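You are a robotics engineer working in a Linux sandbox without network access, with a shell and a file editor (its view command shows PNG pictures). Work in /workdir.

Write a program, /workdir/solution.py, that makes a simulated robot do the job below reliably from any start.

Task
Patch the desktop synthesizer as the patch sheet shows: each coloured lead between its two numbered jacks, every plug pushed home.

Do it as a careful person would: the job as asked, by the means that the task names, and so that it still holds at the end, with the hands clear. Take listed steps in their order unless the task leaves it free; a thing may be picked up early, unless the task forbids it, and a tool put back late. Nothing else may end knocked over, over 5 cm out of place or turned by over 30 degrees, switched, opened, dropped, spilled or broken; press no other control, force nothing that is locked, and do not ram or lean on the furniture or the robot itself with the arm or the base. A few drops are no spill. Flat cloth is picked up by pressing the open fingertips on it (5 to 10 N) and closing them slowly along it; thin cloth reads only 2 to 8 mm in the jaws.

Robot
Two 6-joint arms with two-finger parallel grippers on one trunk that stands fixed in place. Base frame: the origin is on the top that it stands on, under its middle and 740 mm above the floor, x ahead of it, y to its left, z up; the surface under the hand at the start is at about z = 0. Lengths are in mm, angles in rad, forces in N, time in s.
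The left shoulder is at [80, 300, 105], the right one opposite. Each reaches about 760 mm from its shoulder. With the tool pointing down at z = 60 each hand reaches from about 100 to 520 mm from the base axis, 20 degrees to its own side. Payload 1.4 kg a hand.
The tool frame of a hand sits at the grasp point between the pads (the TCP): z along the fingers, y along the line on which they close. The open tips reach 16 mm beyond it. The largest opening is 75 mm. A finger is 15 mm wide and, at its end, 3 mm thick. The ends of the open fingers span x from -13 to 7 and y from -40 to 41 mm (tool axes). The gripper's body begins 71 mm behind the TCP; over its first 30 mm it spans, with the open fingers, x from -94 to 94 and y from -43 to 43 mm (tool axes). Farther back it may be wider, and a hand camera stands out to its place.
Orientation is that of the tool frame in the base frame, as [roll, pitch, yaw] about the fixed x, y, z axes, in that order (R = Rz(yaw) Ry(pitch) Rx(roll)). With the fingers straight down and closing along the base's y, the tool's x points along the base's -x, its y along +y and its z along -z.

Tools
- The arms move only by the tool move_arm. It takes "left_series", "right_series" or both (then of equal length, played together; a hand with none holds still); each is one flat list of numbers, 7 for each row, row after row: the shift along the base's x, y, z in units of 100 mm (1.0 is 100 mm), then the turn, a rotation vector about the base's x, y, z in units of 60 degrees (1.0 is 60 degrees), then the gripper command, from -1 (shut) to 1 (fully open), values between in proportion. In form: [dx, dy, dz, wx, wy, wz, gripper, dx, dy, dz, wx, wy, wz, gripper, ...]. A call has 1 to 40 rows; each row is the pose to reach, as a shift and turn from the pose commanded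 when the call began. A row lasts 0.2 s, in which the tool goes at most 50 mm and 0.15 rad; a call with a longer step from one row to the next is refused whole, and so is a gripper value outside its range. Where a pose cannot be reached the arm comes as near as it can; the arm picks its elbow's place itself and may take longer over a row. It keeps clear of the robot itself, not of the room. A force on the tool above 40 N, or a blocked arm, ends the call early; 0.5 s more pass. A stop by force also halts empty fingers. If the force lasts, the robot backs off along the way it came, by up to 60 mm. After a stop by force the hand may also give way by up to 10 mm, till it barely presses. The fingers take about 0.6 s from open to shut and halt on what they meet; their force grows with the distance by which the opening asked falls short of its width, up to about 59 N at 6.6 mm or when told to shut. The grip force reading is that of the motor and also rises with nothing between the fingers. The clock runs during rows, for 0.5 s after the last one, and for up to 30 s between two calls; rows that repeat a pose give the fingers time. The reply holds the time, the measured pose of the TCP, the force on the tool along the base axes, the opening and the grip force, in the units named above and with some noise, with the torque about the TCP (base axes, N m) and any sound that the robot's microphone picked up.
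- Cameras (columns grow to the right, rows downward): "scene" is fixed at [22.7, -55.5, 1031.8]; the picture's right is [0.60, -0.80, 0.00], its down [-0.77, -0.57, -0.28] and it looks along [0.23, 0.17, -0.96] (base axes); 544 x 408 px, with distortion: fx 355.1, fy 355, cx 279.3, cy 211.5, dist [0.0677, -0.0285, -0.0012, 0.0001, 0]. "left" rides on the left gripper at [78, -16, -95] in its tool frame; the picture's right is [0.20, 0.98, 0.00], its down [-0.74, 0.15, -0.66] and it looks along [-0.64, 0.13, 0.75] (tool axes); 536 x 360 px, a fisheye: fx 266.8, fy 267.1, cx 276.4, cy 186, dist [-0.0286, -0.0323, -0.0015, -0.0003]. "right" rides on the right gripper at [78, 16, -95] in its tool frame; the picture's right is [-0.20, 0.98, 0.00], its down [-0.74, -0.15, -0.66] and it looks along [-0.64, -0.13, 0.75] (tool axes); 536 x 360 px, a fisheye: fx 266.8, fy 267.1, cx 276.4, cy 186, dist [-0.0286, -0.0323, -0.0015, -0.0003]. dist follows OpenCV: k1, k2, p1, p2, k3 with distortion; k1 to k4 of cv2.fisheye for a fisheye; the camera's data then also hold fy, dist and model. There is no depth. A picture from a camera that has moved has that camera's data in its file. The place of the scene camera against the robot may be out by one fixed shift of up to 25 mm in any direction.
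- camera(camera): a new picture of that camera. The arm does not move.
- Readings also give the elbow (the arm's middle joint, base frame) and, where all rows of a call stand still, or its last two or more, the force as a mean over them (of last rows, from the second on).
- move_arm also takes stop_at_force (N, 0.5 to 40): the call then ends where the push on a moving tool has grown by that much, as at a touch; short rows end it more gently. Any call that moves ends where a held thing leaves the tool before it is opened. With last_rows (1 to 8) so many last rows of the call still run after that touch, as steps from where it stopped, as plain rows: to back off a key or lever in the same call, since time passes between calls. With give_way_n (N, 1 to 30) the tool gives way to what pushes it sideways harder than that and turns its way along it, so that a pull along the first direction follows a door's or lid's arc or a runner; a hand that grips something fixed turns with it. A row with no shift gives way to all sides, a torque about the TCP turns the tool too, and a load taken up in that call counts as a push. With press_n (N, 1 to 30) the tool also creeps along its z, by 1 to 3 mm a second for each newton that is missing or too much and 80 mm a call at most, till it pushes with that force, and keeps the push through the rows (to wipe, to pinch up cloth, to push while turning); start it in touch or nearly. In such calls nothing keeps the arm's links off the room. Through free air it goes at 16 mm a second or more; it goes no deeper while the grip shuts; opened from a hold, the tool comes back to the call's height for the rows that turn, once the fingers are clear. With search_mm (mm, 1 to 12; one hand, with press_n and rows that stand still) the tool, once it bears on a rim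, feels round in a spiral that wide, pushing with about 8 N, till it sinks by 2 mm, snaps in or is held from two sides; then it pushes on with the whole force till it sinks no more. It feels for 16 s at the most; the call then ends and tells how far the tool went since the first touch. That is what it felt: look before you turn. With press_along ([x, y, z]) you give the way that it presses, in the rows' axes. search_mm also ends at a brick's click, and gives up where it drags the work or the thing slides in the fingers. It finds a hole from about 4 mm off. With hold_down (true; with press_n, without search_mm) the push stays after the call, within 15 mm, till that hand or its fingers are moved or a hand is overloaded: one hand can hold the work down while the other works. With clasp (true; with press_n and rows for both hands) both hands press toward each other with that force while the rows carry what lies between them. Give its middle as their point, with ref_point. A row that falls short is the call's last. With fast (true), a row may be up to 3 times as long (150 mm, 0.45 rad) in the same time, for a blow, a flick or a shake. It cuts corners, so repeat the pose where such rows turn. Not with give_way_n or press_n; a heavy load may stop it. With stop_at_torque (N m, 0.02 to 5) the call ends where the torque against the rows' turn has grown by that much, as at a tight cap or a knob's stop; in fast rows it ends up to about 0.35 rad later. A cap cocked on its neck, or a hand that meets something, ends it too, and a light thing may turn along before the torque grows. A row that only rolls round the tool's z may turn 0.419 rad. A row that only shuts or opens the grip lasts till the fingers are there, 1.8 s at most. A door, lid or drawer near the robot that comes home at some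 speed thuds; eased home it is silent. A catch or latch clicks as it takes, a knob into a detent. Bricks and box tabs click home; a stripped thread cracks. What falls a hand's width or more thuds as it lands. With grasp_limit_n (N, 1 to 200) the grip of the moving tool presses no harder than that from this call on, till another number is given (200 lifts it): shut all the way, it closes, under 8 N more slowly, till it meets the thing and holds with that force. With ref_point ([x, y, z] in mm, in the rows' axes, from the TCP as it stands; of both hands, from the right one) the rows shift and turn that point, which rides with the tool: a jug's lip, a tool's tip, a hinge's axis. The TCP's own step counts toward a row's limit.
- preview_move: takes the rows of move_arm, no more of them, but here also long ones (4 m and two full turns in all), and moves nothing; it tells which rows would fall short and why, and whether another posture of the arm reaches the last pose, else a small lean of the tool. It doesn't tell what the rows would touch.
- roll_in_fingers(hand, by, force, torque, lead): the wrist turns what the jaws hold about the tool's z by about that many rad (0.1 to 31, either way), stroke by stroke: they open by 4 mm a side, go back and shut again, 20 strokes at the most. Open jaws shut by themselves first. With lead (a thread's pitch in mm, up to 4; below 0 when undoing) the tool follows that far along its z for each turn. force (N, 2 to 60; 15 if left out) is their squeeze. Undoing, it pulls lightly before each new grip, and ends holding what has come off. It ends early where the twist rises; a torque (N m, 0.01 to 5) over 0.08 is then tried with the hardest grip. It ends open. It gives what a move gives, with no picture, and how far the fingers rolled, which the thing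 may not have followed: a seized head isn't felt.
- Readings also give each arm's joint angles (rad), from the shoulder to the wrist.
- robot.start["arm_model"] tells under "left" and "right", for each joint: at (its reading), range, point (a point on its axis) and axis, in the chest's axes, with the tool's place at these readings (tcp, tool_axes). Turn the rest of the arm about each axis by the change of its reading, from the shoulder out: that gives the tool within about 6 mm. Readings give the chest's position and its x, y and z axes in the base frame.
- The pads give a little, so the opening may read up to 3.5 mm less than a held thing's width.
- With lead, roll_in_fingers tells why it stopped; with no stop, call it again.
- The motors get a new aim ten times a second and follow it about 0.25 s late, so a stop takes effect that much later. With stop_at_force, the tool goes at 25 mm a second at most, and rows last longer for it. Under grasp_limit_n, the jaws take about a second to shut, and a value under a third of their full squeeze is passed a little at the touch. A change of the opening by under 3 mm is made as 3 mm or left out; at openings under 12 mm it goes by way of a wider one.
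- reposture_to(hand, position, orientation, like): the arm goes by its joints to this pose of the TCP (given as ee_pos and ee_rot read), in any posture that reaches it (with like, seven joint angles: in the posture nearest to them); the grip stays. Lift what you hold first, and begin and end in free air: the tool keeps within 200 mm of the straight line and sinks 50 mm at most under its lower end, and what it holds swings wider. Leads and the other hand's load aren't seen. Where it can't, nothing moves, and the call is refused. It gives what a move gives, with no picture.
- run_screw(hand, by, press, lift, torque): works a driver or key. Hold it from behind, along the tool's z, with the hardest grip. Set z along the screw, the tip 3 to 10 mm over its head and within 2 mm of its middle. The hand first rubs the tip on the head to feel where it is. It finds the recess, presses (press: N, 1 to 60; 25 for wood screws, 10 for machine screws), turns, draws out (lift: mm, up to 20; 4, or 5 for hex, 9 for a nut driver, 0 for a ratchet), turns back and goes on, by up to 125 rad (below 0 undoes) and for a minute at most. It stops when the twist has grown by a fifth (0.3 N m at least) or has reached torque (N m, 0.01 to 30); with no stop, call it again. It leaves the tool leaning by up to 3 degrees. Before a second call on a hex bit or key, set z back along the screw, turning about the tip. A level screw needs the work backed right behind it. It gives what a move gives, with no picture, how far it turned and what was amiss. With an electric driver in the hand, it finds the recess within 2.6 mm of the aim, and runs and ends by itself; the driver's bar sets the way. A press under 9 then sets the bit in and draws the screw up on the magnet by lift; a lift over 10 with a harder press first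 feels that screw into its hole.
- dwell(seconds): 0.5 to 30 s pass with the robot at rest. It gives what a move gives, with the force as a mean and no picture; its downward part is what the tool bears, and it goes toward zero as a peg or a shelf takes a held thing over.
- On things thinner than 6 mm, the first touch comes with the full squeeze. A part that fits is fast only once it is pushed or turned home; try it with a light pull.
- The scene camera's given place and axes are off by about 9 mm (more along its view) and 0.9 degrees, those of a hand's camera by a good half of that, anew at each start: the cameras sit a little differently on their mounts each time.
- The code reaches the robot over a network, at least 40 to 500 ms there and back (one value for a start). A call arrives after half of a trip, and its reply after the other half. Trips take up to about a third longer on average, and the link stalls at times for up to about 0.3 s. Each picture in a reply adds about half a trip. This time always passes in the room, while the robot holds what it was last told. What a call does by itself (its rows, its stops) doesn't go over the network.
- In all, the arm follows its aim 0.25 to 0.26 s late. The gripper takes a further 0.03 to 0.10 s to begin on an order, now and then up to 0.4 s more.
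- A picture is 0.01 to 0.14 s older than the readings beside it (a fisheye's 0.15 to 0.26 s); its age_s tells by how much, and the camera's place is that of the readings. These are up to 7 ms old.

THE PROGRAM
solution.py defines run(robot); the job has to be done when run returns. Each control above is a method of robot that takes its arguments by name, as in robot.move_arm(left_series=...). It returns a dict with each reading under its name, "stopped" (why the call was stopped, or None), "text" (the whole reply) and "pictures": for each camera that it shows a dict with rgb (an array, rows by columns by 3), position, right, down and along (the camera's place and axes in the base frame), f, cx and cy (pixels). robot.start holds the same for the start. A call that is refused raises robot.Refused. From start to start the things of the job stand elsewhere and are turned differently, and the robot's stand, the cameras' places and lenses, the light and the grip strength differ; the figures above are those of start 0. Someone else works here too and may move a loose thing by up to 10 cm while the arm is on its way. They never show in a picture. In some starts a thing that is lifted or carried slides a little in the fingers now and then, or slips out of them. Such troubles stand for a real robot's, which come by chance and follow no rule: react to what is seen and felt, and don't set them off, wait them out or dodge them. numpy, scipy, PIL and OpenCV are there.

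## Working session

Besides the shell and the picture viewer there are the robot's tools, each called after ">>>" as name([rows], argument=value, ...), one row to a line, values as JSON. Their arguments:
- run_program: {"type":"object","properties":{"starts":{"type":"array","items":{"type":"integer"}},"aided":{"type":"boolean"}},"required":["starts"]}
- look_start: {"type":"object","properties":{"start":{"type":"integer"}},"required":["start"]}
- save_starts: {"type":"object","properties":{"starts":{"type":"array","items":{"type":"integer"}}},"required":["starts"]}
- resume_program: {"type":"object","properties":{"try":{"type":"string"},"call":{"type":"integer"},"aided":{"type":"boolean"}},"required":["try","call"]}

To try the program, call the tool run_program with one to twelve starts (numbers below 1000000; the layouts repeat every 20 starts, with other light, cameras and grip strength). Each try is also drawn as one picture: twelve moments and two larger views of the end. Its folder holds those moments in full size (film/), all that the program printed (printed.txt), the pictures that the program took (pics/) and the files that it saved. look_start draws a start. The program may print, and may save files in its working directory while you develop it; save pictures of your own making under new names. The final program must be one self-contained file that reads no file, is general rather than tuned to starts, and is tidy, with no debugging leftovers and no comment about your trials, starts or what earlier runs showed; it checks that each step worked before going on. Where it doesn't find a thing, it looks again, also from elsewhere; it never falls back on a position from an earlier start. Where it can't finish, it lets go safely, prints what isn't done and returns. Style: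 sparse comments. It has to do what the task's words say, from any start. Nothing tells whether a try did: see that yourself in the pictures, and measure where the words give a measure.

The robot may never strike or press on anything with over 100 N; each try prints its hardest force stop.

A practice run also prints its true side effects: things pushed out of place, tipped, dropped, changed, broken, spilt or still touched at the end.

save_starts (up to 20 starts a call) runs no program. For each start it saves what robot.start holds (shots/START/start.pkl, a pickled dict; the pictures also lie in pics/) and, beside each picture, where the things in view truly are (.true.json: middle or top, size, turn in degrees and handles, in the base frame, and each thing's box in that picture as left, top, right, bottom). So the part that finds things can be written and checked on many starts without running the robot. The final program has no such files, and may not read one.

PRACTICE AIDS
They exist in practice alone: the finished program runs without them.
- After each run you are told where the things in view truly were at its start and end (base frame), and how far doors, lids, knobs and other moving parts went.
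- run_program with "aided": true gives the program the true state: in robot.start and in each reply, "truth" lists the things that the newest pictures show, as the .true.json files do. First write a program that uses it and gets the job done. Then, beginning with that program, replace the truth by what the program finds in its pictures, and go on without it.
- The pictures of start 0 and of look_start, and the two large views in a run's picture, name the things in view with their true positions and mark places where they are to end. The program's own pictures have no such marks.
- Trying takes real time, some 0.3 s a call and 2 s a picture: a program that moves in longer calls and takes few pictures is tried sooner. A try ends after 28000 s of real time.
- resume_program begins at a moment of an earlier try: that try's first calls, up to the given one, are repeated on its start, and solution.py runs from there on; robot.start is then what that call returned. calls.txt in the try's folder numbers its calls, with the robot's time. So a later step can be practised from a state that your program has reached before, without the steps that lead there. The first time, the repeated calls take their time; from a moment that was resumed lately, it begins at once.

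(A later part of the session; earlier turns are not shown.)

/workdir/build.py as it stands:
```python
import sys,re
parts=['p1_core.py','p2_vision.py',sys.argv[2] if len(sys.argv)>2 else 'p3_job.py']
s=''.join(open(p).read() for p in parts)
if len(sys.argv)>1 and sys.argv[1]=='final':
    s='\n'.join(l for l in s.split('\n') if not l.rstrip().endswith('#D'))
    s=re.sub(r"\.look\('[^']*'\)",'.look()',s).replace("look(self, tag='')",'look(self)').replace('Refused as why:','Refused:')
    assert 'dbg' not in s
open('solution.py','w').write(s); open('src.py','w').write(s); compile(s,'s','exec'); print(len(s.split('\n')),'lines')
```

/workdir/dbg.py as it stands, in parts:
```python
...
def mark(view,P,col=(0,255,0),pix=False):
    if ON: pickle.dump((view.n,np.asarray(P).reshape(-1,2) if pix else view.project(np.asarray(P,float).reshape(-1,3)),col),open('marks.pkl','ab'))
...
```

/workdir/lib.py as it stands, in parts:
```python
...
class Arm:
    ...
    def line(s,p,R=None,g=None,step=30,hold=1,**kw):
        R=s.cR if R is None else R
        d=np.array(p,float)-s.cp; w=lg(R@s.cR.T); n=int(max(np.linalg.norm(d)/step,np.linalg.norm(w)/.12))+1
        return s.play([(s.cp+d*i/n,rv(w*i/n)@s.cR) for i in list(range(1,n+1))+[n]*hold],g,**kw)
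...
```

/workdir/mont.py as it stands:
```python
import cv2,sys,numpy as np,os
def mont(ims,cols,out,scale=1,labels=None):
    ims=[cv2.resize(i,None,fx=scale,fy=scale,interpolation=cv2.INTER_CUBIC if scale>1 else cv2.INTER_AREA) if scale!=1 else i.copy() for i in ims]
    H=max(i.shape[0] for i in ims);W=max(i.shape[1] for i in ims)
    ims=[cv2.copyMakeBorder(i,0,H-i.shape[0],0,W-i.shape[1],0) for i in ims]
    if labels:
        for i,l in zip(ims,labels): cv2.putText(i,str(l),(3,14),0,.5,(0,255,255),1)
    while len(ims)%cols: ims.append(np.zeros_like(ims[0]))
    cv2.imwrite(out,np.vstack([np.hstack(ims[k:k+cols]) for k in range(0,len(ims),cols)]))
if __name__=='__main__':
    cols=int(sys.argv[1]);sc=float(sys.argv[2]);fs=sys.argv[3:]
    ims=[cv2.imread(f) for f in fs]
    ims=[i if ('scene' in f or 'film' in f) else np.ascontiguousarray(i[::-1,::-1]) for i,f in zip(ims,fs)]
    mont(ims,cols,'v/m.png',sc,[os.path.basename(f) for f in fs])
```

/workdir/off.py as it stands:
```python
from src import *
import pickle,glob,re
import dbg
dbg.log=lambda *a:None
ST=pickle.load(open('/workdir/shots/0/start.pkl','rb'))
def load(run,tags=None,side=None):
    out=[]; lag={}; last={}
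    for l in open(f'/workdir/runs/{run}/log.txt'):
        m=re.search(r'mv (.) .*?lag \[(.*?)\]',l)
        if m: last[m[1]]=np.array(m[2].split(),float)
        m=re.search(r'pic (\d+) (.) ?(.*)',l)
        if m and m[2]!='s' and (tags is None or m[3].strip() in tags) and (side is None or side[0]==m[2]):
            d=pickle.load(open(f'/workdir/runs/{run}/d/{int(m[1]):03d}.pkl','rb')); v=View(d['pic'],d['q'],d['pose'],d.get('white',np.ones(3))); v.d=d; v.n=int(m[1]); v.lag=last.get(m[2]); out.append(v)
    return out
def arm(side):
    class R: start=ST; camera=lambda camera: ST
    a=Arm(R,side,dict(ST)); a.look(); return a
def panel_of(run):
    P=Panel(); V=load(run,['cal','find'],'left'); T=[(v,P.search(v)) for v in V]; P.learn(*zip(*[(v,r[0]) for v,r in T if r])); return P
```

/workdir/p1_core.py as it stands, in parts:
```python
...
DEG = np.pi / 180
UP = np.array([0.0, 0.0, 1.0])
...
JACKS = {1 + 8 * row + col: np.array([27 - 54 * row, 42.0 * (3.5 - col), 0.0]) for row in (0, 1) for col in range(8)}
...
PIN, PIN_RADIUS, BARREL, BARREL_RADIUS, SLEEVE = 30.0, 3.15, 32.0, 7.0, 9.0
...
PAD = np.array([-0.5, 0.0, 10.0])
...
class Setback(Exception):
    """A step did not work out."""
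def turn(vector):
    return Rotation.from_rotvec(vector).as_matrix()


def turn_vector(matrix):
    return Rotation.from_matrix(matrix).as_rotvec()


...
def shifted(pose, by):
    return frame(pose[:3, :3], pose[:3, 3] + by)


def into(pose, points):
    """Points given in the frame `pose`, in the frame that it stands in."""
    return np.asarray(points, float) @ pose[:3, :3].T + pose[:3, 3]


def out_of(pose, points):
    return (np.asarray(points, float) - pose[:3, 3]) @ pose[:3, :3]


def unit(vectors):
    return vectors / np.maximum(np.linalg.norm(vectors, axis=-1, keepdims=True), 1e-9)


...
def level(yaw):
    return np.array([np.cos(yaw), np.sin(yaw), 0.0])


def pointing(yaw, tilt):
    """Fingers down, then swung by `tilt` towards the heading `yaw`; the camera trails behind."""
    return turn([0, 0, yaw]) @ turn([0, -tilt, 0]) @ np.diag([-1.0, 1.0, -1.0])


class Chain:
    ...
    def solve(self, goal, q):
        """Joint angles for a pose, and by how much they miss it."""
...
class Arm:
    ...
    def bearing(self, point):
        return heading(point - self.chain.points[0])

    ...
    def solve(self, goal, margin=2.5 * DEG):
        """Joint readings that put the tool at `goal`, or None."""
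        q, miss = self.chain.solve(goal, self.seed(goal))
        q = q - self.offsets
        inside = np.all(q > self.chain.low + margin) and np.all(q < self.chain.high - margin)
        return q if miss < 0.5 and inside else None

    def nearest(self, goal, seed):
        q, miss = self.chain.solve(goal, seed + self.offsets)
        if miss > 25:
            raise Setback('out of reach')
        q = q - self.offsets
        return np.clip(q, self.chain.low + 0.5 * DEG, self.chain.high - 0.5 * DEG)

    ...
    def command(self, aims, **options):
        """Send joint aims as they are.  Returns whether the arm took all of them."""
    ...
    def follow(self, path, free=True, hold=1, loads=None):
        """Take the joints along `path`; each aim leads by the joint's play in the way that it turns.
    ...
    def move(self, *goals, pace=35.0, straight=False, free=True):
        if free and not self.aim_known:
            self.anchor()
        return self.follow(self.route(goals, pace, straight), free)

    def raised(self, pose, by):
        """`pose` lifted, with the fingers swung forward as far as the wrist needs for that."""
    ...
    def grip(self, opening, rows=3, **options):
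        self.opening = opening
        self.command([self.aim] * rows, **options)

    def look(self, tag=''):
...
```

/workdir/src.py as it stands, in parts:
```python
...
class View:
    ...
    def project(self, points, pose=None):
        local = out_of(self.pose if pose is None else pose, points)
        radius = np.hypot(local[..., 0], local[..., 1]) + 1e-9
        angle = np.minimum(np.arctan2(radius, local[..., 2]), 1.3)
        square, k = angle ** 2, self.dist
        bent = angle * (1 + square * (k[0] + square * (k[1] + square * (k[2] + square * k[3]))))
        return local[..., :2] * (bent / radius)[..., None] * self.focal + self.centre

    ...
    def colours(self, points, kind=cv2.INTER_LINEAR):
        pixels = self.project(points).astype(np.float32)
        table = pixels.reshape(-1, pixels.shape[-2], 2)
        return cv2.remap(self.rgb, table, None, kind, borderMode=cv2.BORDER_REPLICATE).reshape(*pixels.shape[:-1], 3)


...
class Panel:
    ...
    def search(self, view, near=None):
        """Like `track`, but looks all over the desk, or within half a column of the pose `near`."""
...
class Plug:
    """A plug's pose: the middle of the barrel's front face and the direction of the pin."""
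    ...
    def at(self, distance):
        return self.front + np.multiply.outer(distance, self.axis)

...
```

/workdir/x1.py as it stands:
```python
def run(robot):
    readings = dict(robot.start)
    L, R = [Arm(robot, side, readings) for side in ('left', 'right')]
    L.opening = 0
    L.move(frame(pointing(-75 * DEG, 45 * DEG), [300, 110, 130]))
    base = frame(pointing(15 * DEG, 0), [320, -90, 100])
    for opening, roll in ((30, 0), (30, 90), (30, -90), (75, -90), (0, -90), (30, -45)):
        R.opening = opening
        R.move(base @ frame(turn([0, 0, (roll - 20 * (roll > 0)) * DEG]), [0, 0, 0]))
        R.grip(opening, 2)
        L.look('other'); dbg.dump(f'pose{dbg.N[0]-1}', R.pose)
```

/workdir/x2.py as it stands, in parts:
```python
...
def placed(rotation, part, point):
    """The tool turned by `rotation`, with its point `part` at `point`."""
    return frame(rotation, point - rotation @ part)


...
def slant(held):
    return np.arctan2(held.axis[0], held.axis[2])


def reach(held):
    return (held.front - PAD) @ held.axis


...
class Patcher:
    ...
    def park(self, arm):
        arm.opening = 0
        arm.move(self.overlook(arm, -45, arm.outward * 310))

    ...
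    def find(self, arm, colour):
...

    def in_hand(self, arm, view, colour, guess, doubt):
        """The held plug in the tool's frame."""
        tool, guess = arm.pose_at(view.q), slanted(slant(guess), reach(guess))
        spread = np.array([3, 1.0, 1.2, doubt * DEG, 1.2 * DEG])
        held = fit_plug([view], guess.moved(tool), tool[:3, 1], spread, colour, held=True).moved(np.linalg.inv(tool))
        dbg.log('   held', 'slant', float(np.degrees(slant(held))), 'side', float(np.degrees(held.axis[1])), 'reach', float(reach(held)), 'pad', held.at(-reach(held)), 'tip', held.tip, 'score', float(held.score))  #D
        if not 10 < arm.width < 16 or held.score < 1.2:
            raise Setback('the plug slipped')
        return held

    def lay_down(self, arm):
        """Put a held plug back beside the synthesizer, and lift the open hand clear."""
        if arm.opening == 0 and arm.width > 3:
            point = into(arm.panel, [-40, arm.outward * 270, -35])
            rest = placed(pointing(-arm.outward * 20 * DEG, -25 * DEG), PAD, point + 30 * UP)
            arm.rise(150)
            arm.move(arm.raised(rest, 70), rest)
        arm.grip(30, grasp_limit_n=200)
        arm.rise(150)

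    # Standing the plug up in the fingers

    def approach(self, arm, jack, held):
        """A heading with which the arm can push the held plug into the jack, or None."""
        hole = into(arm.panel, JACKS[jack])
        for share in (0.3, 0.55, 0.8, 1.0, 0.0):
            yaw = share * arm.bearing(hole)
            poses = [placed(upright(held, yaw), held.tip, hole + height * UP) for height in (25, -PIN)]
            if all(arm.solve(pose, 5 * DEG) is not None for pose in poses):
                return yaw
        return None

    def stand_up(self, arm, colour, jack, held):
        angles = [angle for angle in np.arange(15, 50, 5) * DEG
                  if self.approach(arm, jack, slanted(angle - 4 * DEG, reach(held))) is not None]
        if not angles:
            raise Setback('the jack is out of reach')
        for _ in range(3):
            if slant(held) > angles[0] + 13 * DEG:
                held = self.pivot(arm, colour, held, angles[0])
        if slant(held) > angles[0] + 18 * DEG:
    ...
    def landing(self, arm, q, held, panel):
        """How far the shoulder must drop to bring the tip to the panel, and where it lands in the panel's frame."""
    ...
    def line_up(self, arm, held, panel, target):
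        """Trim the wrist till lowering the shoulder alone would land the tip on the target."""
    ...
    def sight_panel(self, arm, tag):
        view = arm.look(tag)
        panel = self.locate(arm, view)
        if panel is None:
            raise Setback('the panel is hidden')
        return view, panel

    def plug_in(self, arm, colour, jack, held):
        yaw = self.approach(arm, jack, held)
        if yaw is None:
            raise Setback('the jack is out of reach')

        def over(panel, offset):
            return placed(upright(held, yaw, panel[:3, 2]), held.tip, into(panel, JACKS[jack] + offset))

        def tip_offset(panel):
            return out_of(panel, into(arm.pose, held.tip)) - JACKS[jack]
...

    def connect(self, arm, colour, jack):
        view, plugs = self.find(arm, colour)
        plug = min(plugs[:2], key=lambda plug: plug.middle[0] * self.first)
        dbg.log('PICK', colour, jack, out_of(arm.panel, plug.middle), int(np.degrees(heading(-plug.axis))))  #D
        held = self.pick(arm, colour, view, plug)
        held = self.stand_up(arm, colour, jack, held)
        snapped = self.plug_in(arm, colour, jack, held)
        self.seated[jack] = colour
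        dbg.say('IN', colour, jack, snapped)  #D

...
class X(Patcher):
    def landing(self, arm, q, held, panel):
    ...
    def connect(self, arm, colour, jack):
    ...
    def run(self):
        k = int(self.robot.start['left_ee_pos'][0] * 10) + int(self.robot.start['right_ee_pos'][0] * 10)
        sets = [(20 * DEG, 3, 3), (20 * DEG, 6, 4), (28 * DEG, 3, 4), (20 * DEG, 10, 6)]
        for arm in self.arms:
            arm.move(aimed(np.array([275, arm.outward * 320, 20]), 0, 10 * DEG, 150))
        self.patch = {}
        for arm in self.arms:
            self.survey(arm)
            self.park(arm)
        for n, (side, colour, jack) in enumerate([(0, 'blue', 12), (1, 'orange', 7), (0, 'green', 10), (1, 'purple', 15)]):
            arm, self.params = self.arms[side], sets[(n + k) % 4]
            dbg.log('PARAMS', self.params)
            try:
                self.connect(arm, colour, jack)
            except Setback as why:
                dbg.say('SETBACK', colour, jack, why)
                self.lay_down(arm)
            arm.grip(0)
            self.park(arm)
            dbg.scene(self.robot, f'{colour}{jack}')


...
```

```bash
cd /workdir
python - <<'E'
s=open('x2.py').read()
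a=s.index("    def plug_in(self, arm, colour, jack, held):\n        tilt, squeeze, press"); b=s.index("    def connect(self, arm, colour, jack):\n        view, plugs = self.find(arm, colour)\n        plugs = [p")
new='''    def in_hand(self, arm, view, colour, guess, doubt):
        return Patcher.in_hand(self, arm, view, colour, guess, 1.2)

    def stance(self, arm, jack, held, lean):
        hole, length = into(arm.panel, JACKS[jack]), reach(held) + PIN
        for first in np.arange(min(slant(held) - lean, 45 * DEG), 10 * DEG, -4 * DEG):
            for share in (0.3, 0.55, 0.8, 1.0, 0.0):
                yaw = share * arm.bearing(hole)
                if all(arm.solve(placed(pointing(yaw, first), held.tip, hole + z * UP), 5 * DEG) is not None for z in (25, -5)):
                    for last in np.arange(15, 36, 5) * DEG:
                        if all(arm.solve(placed(pointing(yaw, last), PAD, hole + z * UP), 5 * DEG) is not None for z in (length, 12)):
                            return yaw, first, last
        raise Setback('the jack is out of reach')

    def plug_in(self, arm, colour, jack, held):
        lean, squeeze, press = self.params
        yaw, first, last = self.stance(arm, jack, held, lean)
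        dbg.log('stance', np.degrees([yaw, first, last]))
        ball = lambda: held.at(PIN - PIN_RADIUS)
        ahead, aside = level(yaw), level(yaw + 90 * DEG)

        def over(panel, offset):
            return placed(pointing(yaw, first), ball(), into(panel, JACKS[jack] + offset))

        def off(panel):
            return out_of(panel, into(arm.pose, ball())) - JACKS[jack]

        blank = np.array([0, arm.outward * 21, 0]) + 18 * UP - 20 * ahead
        arm.move(arm.raised(arm.pose, 60), arm.raised(over(arm.panel, blank), 70), over(arm.panel, blank))
        view, panel = self.sight_panel(arm, 'show')
        held = self.in_hand(arm, view, colour, held, 4)
        arm.move(over(panel, 15 * UP), over(panel, 10 * UP), straight=True, pace=12)
        for attempt in range(3):
            view, panel = self.sight_panel(arm, 'hover')
            self.line_up(arm, held, panel, JACKS[jack] + 0.7 * ahead)
            drop, _, lever = self.landing(arm, arm.q, held, panel)
            shoulder = np.eye(6)[1] / lever
            arm.follow(list(arm.q + np.outer(np.linspace(0.3, 1, 4) * (drop * lever + 7), shoulder)), free=False)
            dbg.log('touch', off(panel), arm.force); arm.look('touch')
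            tip, q = into(arm.pose, ball()), arm.q + 1.5 * shoulder
            forces = [(0, 0), (2.3, 0), (2.3, 0), (-2.3, 0), (-2.3, 0), (2.3, 1), (2.3, 1), (-2.3, 1.5), (-2.3, 1.5), (0, 2.5), (0, 3.5)]
            arm.follow([q] * len(forces), free=False, loads=[(tip, a * aside - b * ahead - 3.5 * UP) for a, b in forces])
            view, panel = self.sight_panel(arm, 'land')
            hole = into(panel, JACKS[jack])
            pix = view.project(into(arm.pose, ball())) - view.project(hole)
            dbg.log('landed', colour, jack, off(panel), arm.force, 'px', pix); dbg.mark(view, [hole, into(arm.pose, ball())], (255, 0, 0))
            if np.linalg.norm(pix) < 3.5:
                break
            eye, height = arm.mount[:3, 3], out_of(panel, view.eye)[2]
            held = Plug(held.front + (ball() - eye) * ((height - 2) / (height - off(panel)[2]) - 1), held.axis)
            arm.move(shifted(arm.pose, 4 * UP), over(panel, 15 * UP), over(panel, 10 * UP), straight=True, pace=12, free=False)
        else:
            raise Setback('no socket')
        start, normal = arm.pose, panel[:3, 2]
        lever = into(start, PAD) - hole
        length, way = np.linalg.norm(lever), unit(lever)
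        dbg.log('arc', float(length), way, float(np.degrees(np.arccos(way[2]))))
        arm.grip(0, rows=1, grasp_limit_n=squeeze)
        goal, lead = pointing(yaw, last), -1.5 * ahead
        goal = turn(np.cross(UP, normal)) @ goal
        path, loads, q = [], [], arm.q
        for part in np.linspace(0.1, 1, 9):
            direction = unit((1 - part) * way + part * normal)
            rotation = turn(part * turn_vector(goal @ start[:3, :3].T)) @ start[:3, :3]
            q = arm.nearest(placed(rotation, PAD, hole + length * direction), q)
            path.append(q)
            loads.append((hole + length * direction, -press * direction + lead))
        arm.follow(path, free=False, loads=loads)
        for step in range(7):
            view, panel = self.sight_panel(arm, 'arc' if step == 0 else 'sink')
            hole = into(panel, JACKS[jack])
            pad = into(arm.pose, PAD) - hole
            height = pad @ normal
            astray = pad - height * normal
            dbg.log('arc pad', pad, 'depth', float(length - height), 'lead', lead, arm.force)
            if length - height > 11 and np.linalg.norm(astray) < 3:
                break
            lead = lead - 0.2 * astray
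            point = hole + (height - (8 if np.linalg.norm(astray) < 5 else 2)) * normal
            q = arm.nearest(placed(goal, PAD, point), arm.q)
            arm.follow([q] * 2, free=False, loads=[(point, lead - press * normal)] * 2)
        arm.grip(0, rows=1, grasp_limit_n=30)
        arm.snapped, start = False, arm.pose
        for force in (12, 18, 23, 28, 32):
            height = (into(arm.pose, PAD) - hole) @ normal
            point = hole + max(height - 8, length - PIN - 3) * normal
            q = arm.nearest(placed(start[:3, :3], PAD, point), arm.q)
            arm.follow([q] * 3, free=False, hold=0, loads=[(point, -(force - less) * normal) for less in (3, 0, 0)])
            dbg.log('   push', force, into(arm.pose, PAD) - hole - length * normal, arm.force)
            if arm.snapped:
                break
        arm.command([arm.q + arm.sag] * 2)
        arm.grip(30, grasp_limit_n=200)
        arm.look('let')
        arm.move(shifted(arm.pose, 30 * UP - 12 * level(yaw)), arm.raised(shifted(arm.pose, -45 * level(yaw)), 85),
                 straight=True, pace=25, free=False)
        return arm.snapped

'''
s=s[:a]+new+s[b:]
s=s.replace("sets = [(20 * DEG, 3, 3), (20 * DEG, 6, 4), (28 * DEG, 3, 4), (20 * DEG, 10, 6)]","sets = [(25 * DEG, 3, 6), (32 * DEG, 6, 6), (25 * DEG, 6, 8), (32 * DEG, 2, 5)]")
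s=s.replace("            arm.grip(0)\n            self.park(arm)\n            dbg.scene","            arm.grip(0)\n            self.park(arm); arm.look('seek')\n            dbg.scene")
open('x2.py','w').write(s)
E
python build.py dev x2.py
```

```text
1223 lines
```

>>> run_program(starts=[0,8,13,10], aided=true)

```text
start 0: the program ran to its end; ended at 261 s after 205 calls; force stops 0; side effects: none; picture: runs/017_start0/film.png
truly, at the start (base frame, mm): red patch lead middle [424.0, 465.0, 11.0]; red patch plug middle [260.0, 475.0, 15.0], turned 90.0 degrees; red patch plug middle [335.0, 449.0, 15.0], turned 90.0 degrees; yellow patch lead middle [424.0, 407.0, 11.0]; yellow patch plug middle [260.0, 417.0, 15.0], turned 90.0 degrees; yellow patch plug middle [335.0, 391.0, 15.0], turned 90.0 degrees; green patch lead middle [424.0, 349.0, 11.0]; green patch plug middle [260.0, 359.0, 15.0], turned 90.0 degrees; green patch plug middle [335.0, 333.0, 15.0], turned 90.0 degrees; blue patch lead middle [424.0, 291.0, 11.0]; blue patch plug middle [260.0, 301.0, 15.0], turned 90.0 degrees; blue patch plug middle [335.0, 275.0, 15.0], turned 90.0 degrees; orange patch lead middle [424.0, -195.0, 11.0]; orange patch plug middle [260.0, -185.0, 15.0], turned 90.0 degrees; orange patch plug middle [335.0, -211.0, 15.0], turned 90.0 degrees; purple patch lead middle [424.0, -265.0, 11.0]
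truly, at the end (base frame, mm): red patch lead middle [424.0, 465.0, 11.0]; red patch plug middle [260.0, 475.0, 15.0], turned 90.0 degrees; red patch plug middle [335.0, 449.0, 15.0], turned 90.0 degrees; yellow patch lead middle [424.0, 407.0, 11.0]; yellow patch plug middle [260.0, 417.0, 15.0], turned 90.0 degrees; yellow patch plug middle [335.0, 391.0, 15.0], turned 90.0 degrees; green patch lead middle [349.0, 212.0, 82.0]; green patch plug middle [256.0, 352.0, 15.0], turned 34.0 degrees; green patch plug middle [293.0, 157.0, 56.0], turned 70.0 degrees; blue patch lead middle [354.0, 150.0, 80.0]; blue patch plug middle [258.0, 300.0, 21.0], turned 29.0 degrees; blue patch plug middle [293.0, 73.0, 56.0], turned 65.0 degrees; orange patch lead middle [416.0, -105.0, 55.0]; orange patch plug middle [259.0, -167.0, 16.0], turned -68.0 degrees; orange patch plug middle [334.0, -40.0, 61.0], turned -100.0 degrees; purple patch lead middle [345.0, -91.0, 85.0]
[112] IN blue 12 True
[169] IN orange 7 False
[214] IN green 10 True
[257] IN purple 15 True

start 8: the program ran to its end; ended at 253 s after 181 calls; force stops 0; side effects: none; picture: runs/017_start8/film.png
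truly, at the start (base frame, mm): red patch lead middle [374.0, 415.0, 11.0]; red patch plug middle [210.0, 425.0, 15.0], turned 90.0 degrees; red patch plug middle [285.0, 399.0, 15.0], turned 90.0 degrees; yellow patch lead middle [374.0, 357.0, 11.0]; yellow patch plug middle [210.0, 367.0, 15.0], turned 90.0 degrees; yellow patch plug middle [285.0, 341.0, 15.0], turned 90.0 degrees; green patch lead middle [374.0, 299.0, 11.0]; green patch plug middle [210.0, 309.0, 15.0], turned 90.0 degrees; green patch plug middle [285.0, 283.0, 15.0], turned 90.0 degrees; blue patch lead middle [374.0, 241.0, 11.0]; blue patch plug middle [210.0, 251.0, 15.0], turned 90.0 degrees; blue patch plug middle [285.0, 225.0, 15.0], turned 90.0 degrees; orange patch lead middle [374.0, -245.0, 11.0]; orange patch plug middle [210.0, -235.0, 15.0], turned 90.0 degrees; orange patch plug middle [285.0, -261.0, 15.0], turned 90.0 degrees; purple patch lead middle [374.0, -315.0, 11.0]
truly, at the end (base frame, mm): red patch lead middle [374.0, 415.0, 11.0]; red patch plug middle [210.0, 425.0, 15.0], turned 90.0 degrees; red patch plug middle [285.0, 399.0, 15.0], turned 90.0 degrees; yellow patch lead middle [374.0, 357.0, 11.0]; yellow patch plug middle [210.0, 367.0, 15.0], turned 90.0 degrees; yellow patch plug middle [285.0, 341.0, 15.0], turned 90.0 degrees; green patch lead middle [301.0, 160.0, 80.0]; green patch plug middle [208.0, 303.0, 16.0], turned 31.0 degrees; green patch plug middle [243.0, 107.0, 61.0], turned 66.0 degrees; blue patch lead middle [374.0, 241.0, 11.0]; blue patch plug middle [210.0, 251.0, 15.0], turned 90.0 degrees; blue patch plug middle [284.0, 227.0, 15.0], turned 89.0 degrees; orange patch lead middle [338.0, -132.0, 81.0]; orange patch plug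 middle [209.0, -223.0, 21.0], turned 98.0 degrees; orange patch plug middle [297.0, -103.0, 56.0], turned 111.0 degrees; purple patch lead middle [304.0, -155.0, 83.0]
[83] SETBACK blue 12 the plug slipped
[138] IN orange 7 True
[194] IN green 10 False
[248] IN purple 15 False

start 13: the program ran to its end; ended at 315 s after 211 calls; force stops 0; side effects: none; picture: runs/017_start13/film.png
truly, at the start (base frame, mm): red patch lead middle [374.0, 515.0, 11.0]; red patch plug middle [210.0, 525.0, 15.0], turned 90.0 degrees; red patch plug middle [285.0, 499.0, 15.0], turned 90.0 degrees; yellow patch lead middle [374.0, 457.0, 11.0]; yellow patch plug middle [210.0, 467.0, 15.0], turned 90.0 degrees; yellow patch plug middle [285.0, 441.0, 15.0], turned 90.0 degrees; green patch lead middle [374.0, 399.0, 11.0]; green patch plug middle [210.0, 409.0, 15.0], turned 90.0 degrees; green patch plug middle [285.0, 383.0, 15.0], turned 90.0 degrees; blue patch lead middle [374.0, 341.0, 11.0]; blue patch plug middle [210.0, 351.0, 15.0], turned 90.0 degrees; blue patch plug middle [285.0, 325.0, 15.0], turned 90.0 degrees; orange patch lead middle [370.0, -170.0, 11.0]; orange patch plug middle [206.0, -162.0, 15.0], turned 91.0 degrees; orange patch plug middle [281.0, -187.0, 15.0], turned 91.0 degrees; purple patch lead middle [371.0, -240.0, 11.0]
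truly, at the end (base frame, mm): red patch lead middle [374.0, 515.0, 11.0]; red patch plug middle [210.0, 525.0, 15.0], turned 90.0 degrees; red patch plug middle [285.0, 499.0, 15.0], turned 90.0 degrees; yellow patch lead middle [374.0, 457.0, 11.0]; yellow patch plug middle [210.0, 467.0, 15.0], turned 90.0 degrees; yellow patch plug middle [285.0, 441.0, 15.0], turned 90.0 degrees; green patch lead middle [299.0, 263.0, 83.0]; green patch plug middle [206.0, 402.0, 15.0], turned 33.0 degrees; green patch plug middle [243.0, 207.0, 56.0], turned 73.0 degrees; blue patch lead middle [305.0, 200.0, 83.0]; blue patch plug middle [209.0, 350.0, 21.0], turned 29.0 degrees; blue patch plug middle [243.0, 123.0, 60.0], turned 67.0 degrees; orange patch lead middle [340.0, -53.0, 77.0]; orange patch plug middle [205.0, -149.0, 16.0], turned 66.0 degrees; orange patch plug middle [297.0, -3.0, 61.0], turned 97.0 degrees; purple patch lead middle [300.0, -52.0, 79.0]
[138] IN blue 12 False
[201] IN orange 7 False
[252] IN green 10 True
[310] IN purple 15 True

start 10: the program ran to its end; ended at 246 s after 202 calls; force stops 0; side effects: none; picture: runs/017_start10/film.png
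truly, at the start (base frame, mm): red patch lead middle [374.0, 315.0, 11.0]; red patch plug middle [210.0, 325.0, 15.0], turned 90.0 degrees; red patch plug middle [285.0, 299.0, 15.0], turned 90.0 degrees; yellow patch lead middle [374.0, 257.0, 11.0]; yellow patch plug middle [210.0, 267.0, 15.0], turned 90.0 degrees; yellow patch plug middle [285.0, 241.0, 15.0], turned 90.0 degrees; green patch lead middle [374.0, 199.0, 11.0]; green patch plug middle [210.0, 209.0, 15.0], turned 90.0 degrees; green patch plug middle [285.0, 183.0, 15.0], turned 90.0 degrees; blue patch lead middle [374.0, 141.0, 11.0]; blue patch plug middle [210.0, 151.0, 15.0], turned 90.0 degrees; blue patch plug middle [285.0, 125.0, 15.0], turned 90.0 degrees; orange patch lead middle [374.0, -345.0, 11.0]; orange patch plug middle [210.0, -335.0, 15.0], turned 90.0 degrees; orange patch plug middle [285.0, -361.0, 15.0], turned 90.0 degrees; purple patch lead middle [374.0, -415.0, 11.0]
truly, at the end (base frame, mm): red patch lead middle [374.0, 315.0, 11.0]; red patch plug middle [210.0, 325.0, 15.0], turned 90.0 degrees; red patch plug middle [285.0, 299.0, 15.0], turned 90.0 degrees; yellow patch lead middle [374.0, 257.0, 11.0]; yellow patch plug middle [210.0, 267.0, 15.0], turned 90.0 degrees; yellow patch plug middle [285.0, 241.0, 15.0], turned 90.0 degrees; green patch lead middle [301.0, 59.0, 78.0]; green patch plug middle [206.0, 203.0, 16.0], turned 32.0 degrees; green patch plug middle [243.0, 7.0, 56.0], turned 65.0 degrees; blue patch lead middle [303.0, -2.0, 80.0]; blue patch plug middle [207.0, 150.0, 21.0], turned 24.0 degrees; blue patch plug middle [243.0, -77.0, 58.0], turned 63.0 degrees; orange patch lead middle [343.0, -245.0, 90.0]; orange patch plug middle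 [209.0, -323.0, 18.0], turned 81.0 degrees; orange patch plug middle [297.0, -203.0, 67.0], turned 86.0 degrees; purple patch lead middle [298.0, -249.0, 84.0]
[102] IN blue 12 False
[153] IN orange 7 False
[200] IN green 10 True
[242] IN purple 15 True
```

```bash
cd /workdir; cat > /tmp/s2.py <<'E'
import re,glob,sys
for rd in sorted(glob.glob(f'/workdir/runs/{sys.argv[1]}')):
    cur='';snap=False
    nums=lambda s:[float(x) for x in s.split()]
    for l in open(rd+'/log.txt'):
        if m:=re.search(r'PARAMS \((.*), (.*), (.*)\)',l): cur=f'[{float(m[1])*57.3:.0f},{m[2]},{m[3]}]'; snap=False
        if m:=re.search(r'stance \[(.*)\]',l): cur+=' st%.0f/%.0f/%.0f'%tuple(nums(m[1]))
        if m:=re.search(r'held slant (\S+)',l): cur+=f' s{float(m[1]):.0f}'
        if m:=re.search(r'\] touch \[(.*?)\]',l): cur+=' t(%.0f,%.0f,%.0f)'%tuple(nums(m[1]))
        if m:=re.search(r'landed \S+ \d+ \[(.*?)\].*px \[(.*?)\]',l): cur+=' L(%.0f,%.0f,%.0f)px%.1f,%.1f'%tuple(nums(m[1])+nums(m[2]))
        if m:=re.search(r'arc pad \[(.*?)\] depth (\S+)',l): cur+=' a(%.0f,%.0f|%.0f)'%(*nums(m[1])[:2],float(m[2]))
        if 'snap' in l and ' mv ' in l: snap=True
        if m:=re.search(r'push \d+ \[(.*?)\] \[(.*?)\]',l): cur+=f' {nums(m[1])[2]:.0f}/{nums(m[2])[2]:.0f}'+'*'*snap
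        if ' IN ' in l or 'SETBACK' in l: print(rd.split('start')[1],*l.split()[2:],cur); cur=''
E
python /tmp/s2.py '017*'; python sh.py '017_start[08]' 8 1.6 crop=200,110,340,310 nomark let
```

```text
0 blue 12 True [32,6,6] s69 st-14/37/15 s69 t(0,1,-2) L(0,-0,-1)px-0.4,-1.9 a(16,-4|2) a(3,0|0) a(-14,5|9) a(-11,3|17) a(-10,3|17) a(-9,2|18) a(-8,2|20) -21/15 -24/25 -37/24*
0 orange 7 False [25,6,8] s70 st13/45/15 s70 t(-0,0,1) L(-1,1,2)px2.2,1.8 a(-22,-10|22) a(11,5|35) a(7,3|40) a(7,3|40) a(7,3|40) a(7,3|40) a(1,2|40) -40/4 -41/10 -41/14 -42/20 -44/23
0 green 10 True [32,2,5] s70 st-10/38/15 s70 t(3,1,-2) L(2,0,-2)px0.7,-0.9 a(-2,1|10) a(-2,1|18) -30/11*
0 purple 15 True [25,3,6] s70 st15/45/15 s70 t(2,0,-2) L(2,-0,-2)px-0.9,-1.8 a(-2,-1|13) -23/13 -34/14*
10 blue 12 False [32,6,6] s74 st-19/42/15 s74 t(1,0,1) L(3,-0,-3)px0.3,-1.5 a(-4,1|14) a(-3,1|24) a(-2,1|30) -32/15 -40/15 -41/19 -42/22 -45/24
10 orange 7 False [25,6,8] s65 st7/40/15 s65 t(1,-0,-1) L(1,-0,-2)px-1.0,-1.1 a(-7,-1|14) a(-6,-1|22) a(-4,-1|27) a(-0,-1|37) -37/6 -38/11 -38/14 -40/20 -42/22
10 green 10 True [32,2,5] s69 st-17/37/15 s69 t(0,-0,-1) L(2,0,-3)px0.9,-1.3 a(-4,1|11) a(-3,1|21) a(-1,1|27) -29/17 -39/19*
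10 purple 15 True [25,3,6] s70 st8/45/15 s70 t(2,-0,-2) L(1,-0,-2)px-0.2,-1.5 a(-6,-1|10) a(-4,-1|15) a(-2,-0|23) -30/14 -36/19*
13 blue 12 False [32,6,6] s70 st-13/38/15 s70 t(0,0,2) L(-1,0,-0)px0.8,-1.5 a(11,-2|1) a(-12,5|6) a(-9,2|9) a(-8,2|11) a(-6,2|13) a(-4,1|16) a(3,-1|23) -30/12 -33/19 -38/21 -40/20 -41/23
13 orange 7 False [25,6,8] s64 st15/39/15 s64 t(1,0,-1) L(2,-0,-2)px-1.7,-0.9 a(-5,-1|13) a(-5,-1|22) a(-4,-2|24) a(-2,-1|31) -32/10 -35/17 -40/17 -42/23 -43/24
13 green 10 True [32,2,5] s70 st-8/38/15 s70 t(1,1,-2) L(2,1,-2)px1.2,-0.8 a(-7,2|9) a(-4,1|13) a(-1,1|22) -30/14 -36/20*
13 purple 15 True [25,3,6] s63 st17/38/15 s63 t(1,0,-2) L(2,0,-3)px-0.7,-1.8 a(-5,-1|10) a(-4,-1|17) a(-2,-1|22) -24/17 -35/18*
8 blue 12 the plug slipped [32,2,5] s65
8 orange 7 True [25,3,6] s65 st12/40/15 s65 t(1,0,1) L(3,-1,-1)px-1.5,1.2 a(-5,-1|13) a(-3,-1|15) a(-2,-1|25) -28/17 -40/16*
8 green 10 False [32,6,6] s64 st-14/32/15 s64 t(0,-1,-2) L(2,0,-2)px0.8,-1.4 a(-5,2|10) a(-3,2|13) a(-2,1|22) a(-0,1|30) -32/17 -36/18 -36/16 -37/20 -40/23
8 purple 15 False [25,6,8] s65 st14/40/15 s65 t(2,0,-2) L(2,-0,-2)px-0.6,-1.3 a(-6,-2|16) a(-5,-1|25) a(-3,-1|31) a(-1,-0|37) -38/6 -39/10 -40/16 -41/20 -44/21
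```

View /workdir/v/m.png

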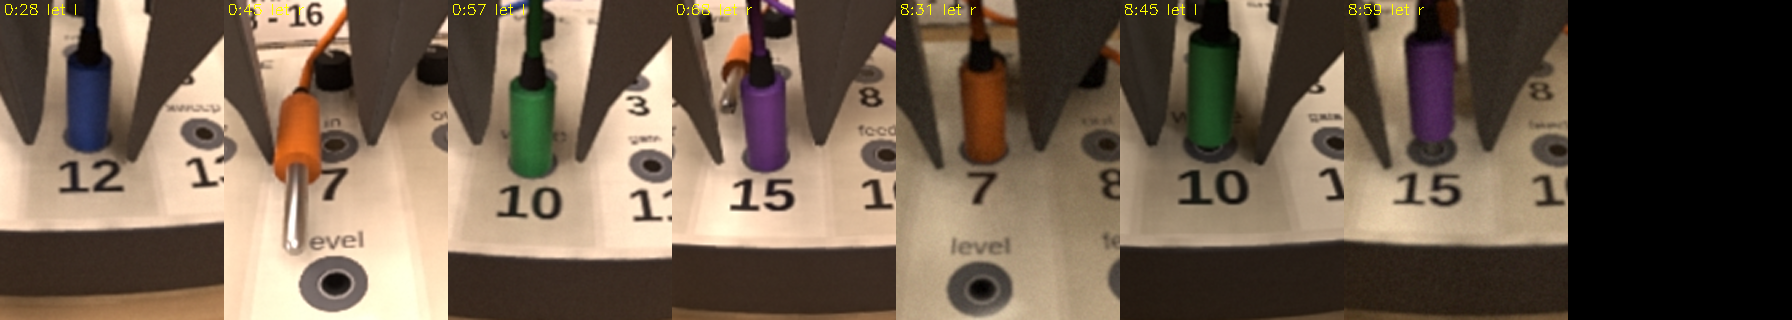

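```bash
cd /workdir
python - <<'E'
import re,glob
for rd in sorted(glob.glob('runs/014*')):
    for l in open(rd+'/log.txt'):
        if 'PICK' in l: pk=l.strip()
        if ' mv ' in l: mv=l
        m=re.search(r'down 4 \[(.*?)\]',l)
        if m and float(m[1].split()[2])>3: print(rd[-2:],pk,m[1],re.search(r'lag.*w',mv)[0])
E
python sh.py 015_start0 3 1 nomark 0:12 2>&1 | tail -1; grep -c pic runs/015_start0/log.txt
```

```text
t0 [128.5] PICK blue 13 [ 36.6 189.5 -35.8] -17  5.5  2.7 40.9 lag [ 0.7  5.9  4.9 -6.5 -1.6  1.1] F [10.4  0.9 27.8] w
t0 [226.1] PICK orange 14 [  33.2 -212.2  -33.9] 15 -0.3 -4.1 19.9 lag [ 0.7  2.3  2.9 -4.6 -0.9  0.6] F [ 5.2 -0.7 15.1] w
t0 [241.0] PICK orange 14 [  33.2 -213.7  -33.9] 15  0.2 -4.7 20.  lag [ 1.   2.7  2.8 -4.4 -1.   0.5] F [ 5.   0.4 14.8] w
t0 [313.7] PICK green 5 [ 35.6 214.7 -34.5] -32  1.3  0.7 25.3 lag [-0.2  3.8  3.2 -4.8 -0.2  0.5] F [ 4.7 -1.2 17.8] w
t0 [721.6] PICK purple 3 [  -8.6 -252.3  -35.7] 128  8.6  1.8 22.6 lag [-0.3  3.2  2.8 -4.  -2.4 -0.9] F [-4.1 -3.7 22.2] w
t0 [838.1] PICK yellow 11 [ 16.5 321.1 -35.1] -58 -0.3 -0.1  3.6 lag [ 0.3  1.4  1.  -1.8  0.5  0.6] F [ 1.2 -0.5  5.7] w
10 [107.8] PICK blue 12 [-50.7 260.6 -34.3] -38 -0.5  0.2 15.  lag [ 0.   2.5  2.5 -4.3  0.5 -0.1] F [ 2.1 -1.8 14.2] w
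10 [124.1] PICK blue 13 [-52.3 260.3 -34.3] -38 -0.6 -1.  14.6 lag [-0.1  2.4  2.5 -4.1  0.5  0.5] F [ 1.4 -0.5 13.1] w
10 [138.5] PICK blue 13 [-53.  262.3 -34.3] -38 -0.9  0.1 15.3 lag [ 0.1  2.4  2.7 -4.5  0.   0.6] F [ 3.  -0.1 15.1] w
10 [154.4] PICK orange 7 [ -50.  -236.3  -39.5] 0 0.6 1.  5.3 lag [ 0.   1.4  1.5 -2.5  0.3 -0.1] F [ 3.1 -0.6  8.7] w
10 [201.0] PICK orange 14 [  38.  -213.   -39.5] 17  1.1 -4.3 31.6 lag [ 0.3  4.2  3.8 -6.4 -1.9  0.9] F [10.  -0.6 22.6] w
10 [215.3] PICK orange 14 [  38.  -213.8  -39.5] 16 -1.4 -5.7 30.8 lag [ 0.7  4.2  3.8 -6.9 -2.   1.1] F [ 8.4 -3.1 23.6] w
10 [280.8] PICK green 5 [ 13.8 244.8 -33. ] -33 -0.7 -0.1  4.1 lag [-0.   1.   1.5 -2.   0.5 -0.1] F [ 0.9 -0.5  7.5] w
10 [342.1] PICK purple 15 [ -51.2 -309.3  -39.5] 0 -0.   0.6  5.  lag [ 0.2  1.4  1.5 -2.6  0.3 -0.4] F [1.7 0.1 7.9] w
10 [394.6] PICK purple 3 [  11.5 -333.2  -38.9] 63  0.7 -0.7  4.5 lag [-0.5  1.7  1.1 -1.8 -0.4  0.2] F [-0.5  2.7  7.8] w
10 [685.4] PICK white 8 [  26.6 -141.9    2.3] -44 -2.8 -6.   4.9 lag [ 1.   1.6  1.6 -3.6 -2.3  0.8] F [ 0.8 -5.7  7.8] w
10 [703.5] PICK white 16 [  26.1 -141.6    2.3] -44 -3.4 -4.4  4.5 lag [ 0.6  1.2  1.6 -3.7 -2.2  1.2] F [ 1.  -5.3  8.9] w
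10 [719.6] PICK white 16 [  26.1 -142.7    2.3] -41 -3.9 -4.5  4.1 lag [ 0.8  1.2  1.7 -3.9 -2.3  1. ] F [ 3.5 -5.3 10.4] w
10 [775.3] PICK red 1 [-75.7 274.4 -34.7] 19 -4.8 -4.4  4.7 lag [-0.7  0.3  1.7 -2.9  2.8  0.6] F [ 0.5 -1.2  6.4] w
10 [872.6] PICK red 2 [-62.  249.4 -34.7] 4 -6.2 -3.1  6.6 lag [-0.1  0.2  2.3 -3.8  2.6  1. ] F [ 1.9 -0.2  6.8] w
13 [323.5] PICK green 5 [-67.9 283.9 -35.3] -50 -0.6 -1.5 16.2 lag [-0.7  3.5  3.  -6.1  1.   0.5] F [ 0.5  0.1 22.7] w
13 [341.1] PICK green 5 [-69.1 284.3 -35.3] -43 -1.1 -1.6 16.3 lag [-0.7  3.4  2.9 -6.2  1.1  0.4] F [-1.4  0.4 24. ] w
13 [440.9] PICK purple 3 [ -39.  -253.   -35.4] 53  7.8  3.8 26.2 lag [ 0.8  4.8  4.1 -4.8 -1.   0.4] F [ 5.6  2.  24.2] w
13 [537.3] PICK red 1 [ 23.5 399.  -35.1] 0 -1.4  0.2  3.5 lag [ 0.1  1.6  0.6 -1.5 -0.7 -0.5] F [1.7 1.2 5.5] w
13 [869.9] PICK white 16 [  -9.  -291.7  -34.9] 51  1.   1.  20.1 lag [ 0.7  3.5  3.2 -5.3  0.6  0.6] F [ 4.9 -0.1 19.7] w
t3 [87.6] PICK blue 12 [ 24.3 223.3 -35.2] -2 -1.1 -0.5 13.4 lag [ 0.   2.5  1.7 -3.3  1.1  0.4] F [ 2.4  1.8 11.8] w
t3 [104.9] PICK blue 12 [ 23.5 224.3 -35.2] 0 -0.4 -0.3 13.  lag [ 0.3  2.3  1.9 -3.2  0.8  0.2] F [ 3.7  1.1 11.9] w
t3 [344.3] PICK orange 7 [ -11.3 -280.2  -36.6] -7  0.8 -0.4  3.4 lag [ 0.1  0.8  1.9 -2.2  0.1  0.3] F [ 5.3 -1.5  7.2] w
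t3 [490.4] PICK purple 15 [  26.1 -334.2  -37.9] 0 0.6 0.3 3.3 lag [-0.2  0.8  1.8 -1.9  0.2  0. ] F [ 3.2 -0.7  6.3] w
t3 [555.0] PICK purple 3 [ -48.1 -245.8  -36.1] 51  1.  -1.1 22.6 lag [ 0.6  3.1  4.3 -6.9 -0.7  0.9] F [ 4.5  1.2 26.4] w
t3 [577.5] PICK purple 3 [ -46.5 -263.   -36.1] 43  1.9 -2.  26.8 lag [ 0.5  4.1  4.5 -7.6 -1.2  0.5] F [ 5.7 -0.4 28.1] w
t3 [698.7] PICK white 8 [  29.9 -406.   -36.1] 0 -1.1  0.5  3.4 lag [ 0.   1.3  1.1 -2.  -0.2  0. ] F [ 3.  -1.3  6.5] w
t3 [763.9] PICK white 16 [ -12.6 -282.4  -36.9] 55 -1.9  2.3 23.7 lag [-0.4  4.   3.6 -7.1  1.5  1.2] F [ 1.6  1.6 25.6] w
t3 [784.6] PICK white 16 [ -12.8 -282.6  -36.9] 54  0.3  0.1 24.8 lag [ 0.3  4.2  3.9 -7.2  0.7  1.3] F [ 2.5  1.1 26.1] w
t5 [80.0] PICK blue 12 [ 22.9 224.5 -35.4] -2 -0.2 -1.3 13.9 lag [ 0.2  2.   2.5 -3.7 -0.  -0. ] F [ 5.7  1.4 12.3] w
t5 [352.3] PICK green 5 [-67.9 280.  -34.9] -44  2.8 -1.3 15.7 lag [ 0.4  3.1  3.2 -4.9  0.7 -0. ] F [ 2.8  0.5 20.5] w
t5 [367.1] PICK green 5 [-66.8 281.  -34.9] -41  0.1 -1.  15.8 lag [ 0.3  3.1  3.  -5.1  0.9  0.7] F [ 1.7  1.  19.9] w
t5 [436.7] PICK purple 3 [ -48.  -244.6  -35.5] 57  9.1  2.2 28.1 lag [-0.3  4.   4.8 -5.8 -1.1 -0.6] F [ 3.8  2.1 25.3] w
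t5 [452.5] PICK purple 3 [ -49.2 -246.   -35.5] 60  2.   0.3 20.8 lag [-0.3  2.4  4.2 -6.3 -0.4  0. ] F [ 4.7  2.9 20.9] w
t5 [554.5] PICK yellow 9 [-45.6 260.3 -34.9] -6  0.  -0.7 15.7 lag [ 0.1  2.3  2.9 -4.9 -0.7  0.3] F [ 5.8  0.8 14.3] w
t5 [795.4] PICK white 16 [  -6.3 -239.6  -35.5] 60  4.1 -0.9 25.6 lag [ 0.3  4.   3.5 -5.1 -1.3 -0.1] F [ 3.1  0.9 19.9] w
t5 [813.3] PICK white 16 [  -4.  -242.8  -35.5] 59  0.5  2.2 23.9 lag [ 0.   4.3  3.2 -5.1  0.5  0.2] F [ 2.8  0.6 20. ] w
t5 [995.6] PICK red 2 [-56.  287.9 -34.9] 2 -5.2 -7.1  3.4 lag [-0.1  1.   0.8 -2.5  1.7 -0.1] F [-0.7 -0.7  3.2] w
t8 [81.4] PICK blue 12 [ 25.5 223.1 -35.1] 0  1.3 -0.3 13.1 lag [ 0.2  2.4  2.2 -3.5  0.1  0.3] F [ 5.6  1.6 13.4] w
t8 [482.7] PICK purple 3 [ -54.6 -280.2  -35.4] 55  0.   0.5 15.9 lag [-0.1  3.5  2.8 -5.5  0.5 -0.4] F [ 0.9  0.1 22.6] w
t8 [499.8] PICK purple 3 [ -55.8 -283.2  -35.4] 52  0.2 -0.2 16.3 lag [ 0.5  3.5  2.9 -5.6  0.4  0.2] F [ 3.3 -1.9 22.6] w
6
```

View /workdir/v/m.png

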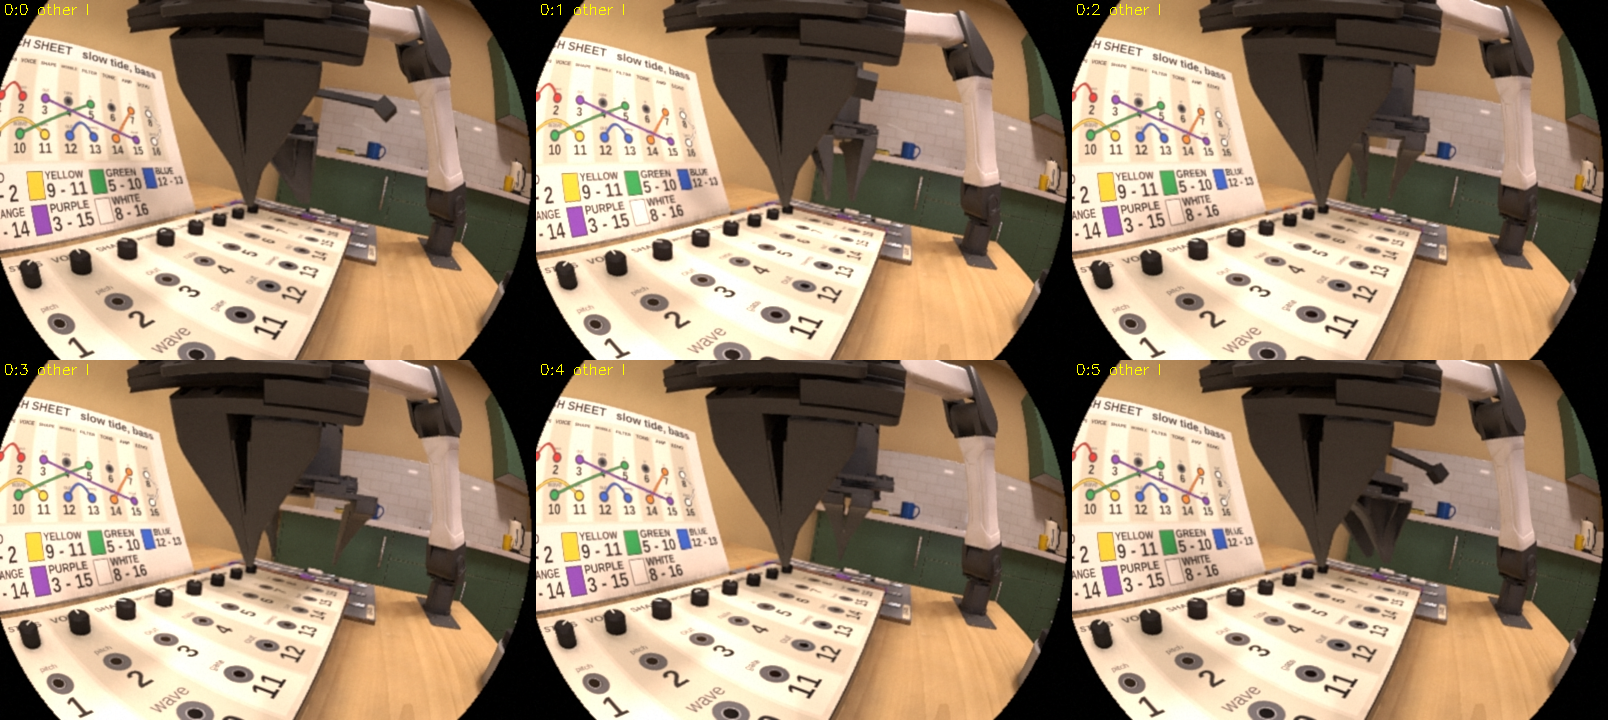

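```bash
cd /workdir; cat x1.py | sed -n '/class X/,$p' | head -40; ls runs/015_start0; python - <<'E'
import pickle
d=pickle.load(open('runs/015_start0/d/000.pkl','rb')); print(d.keys())
E
```

```text
calls.txt
d
film
film.png
log.txt
pics
pose0.pkl
pose1.pkl
pose2.pkl
pose3.pkl
pose4.pkl
pose5.pkl
printed.txt
solution.py
dict_keys(['pic', 'q', 'pose', 'side', 'tag', 'tool', 'mount', 'offsets', 'panel', 'white', 't'])
```

```bash
cd /workdir; cat > /tmp/env.py <<'E'
import sys; sys.path.insert(0,'/workdir')
from off import *
V=load('015_start0'); ims=[]
for i,plane in ((0,'x'),(5,'x'),(1,'y'),(3,'y')):
    T=pickle.load(open(f'runs/015_start0/pose{i}.pkl','rb'))
    if not isinstance(T,np.ndarray): print(T); T=T[0]
    a=np.arange(-110,110,.5); z=np.arange(-150,30,.5)
    Z,A=np.meshgrid(z,a,indexing='ij'); P=np.stack([A,0*A,Z] if plane=='x' else [0*A-20,A,Z],-1)
    im=np.clip(V[i].colours(into(T,P),cv2.INTER_CUBIC)/255,0,1)**0.6*255; im=np.ascontiguousarray(im.astype(np.uint8)[...,::-1])
    for k in range(-100,101,20): cv2.line(im,(2*(k+110),0),(2*(k+110),360),(0,255,255) if k==0 else (0,160,0),1); cv2.putText(im,str(k),(2*(k+110),355),0,.3,(255,255,255))
    for k in range(-140,21,20): cv2.line(im,(0,2*(k+150)),(440,2*(k+150)),(0,255,255) if k==0 else (0,160,0),1); cv2.putText(im,str(k),(0,2*(k+150)),0,.3,(255,255,255))
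    ims.append(im)
cv2.imwrite('v/m.png',np.hstack(ims))
E
python /tmp/env.py
```

```text
(no output)
```

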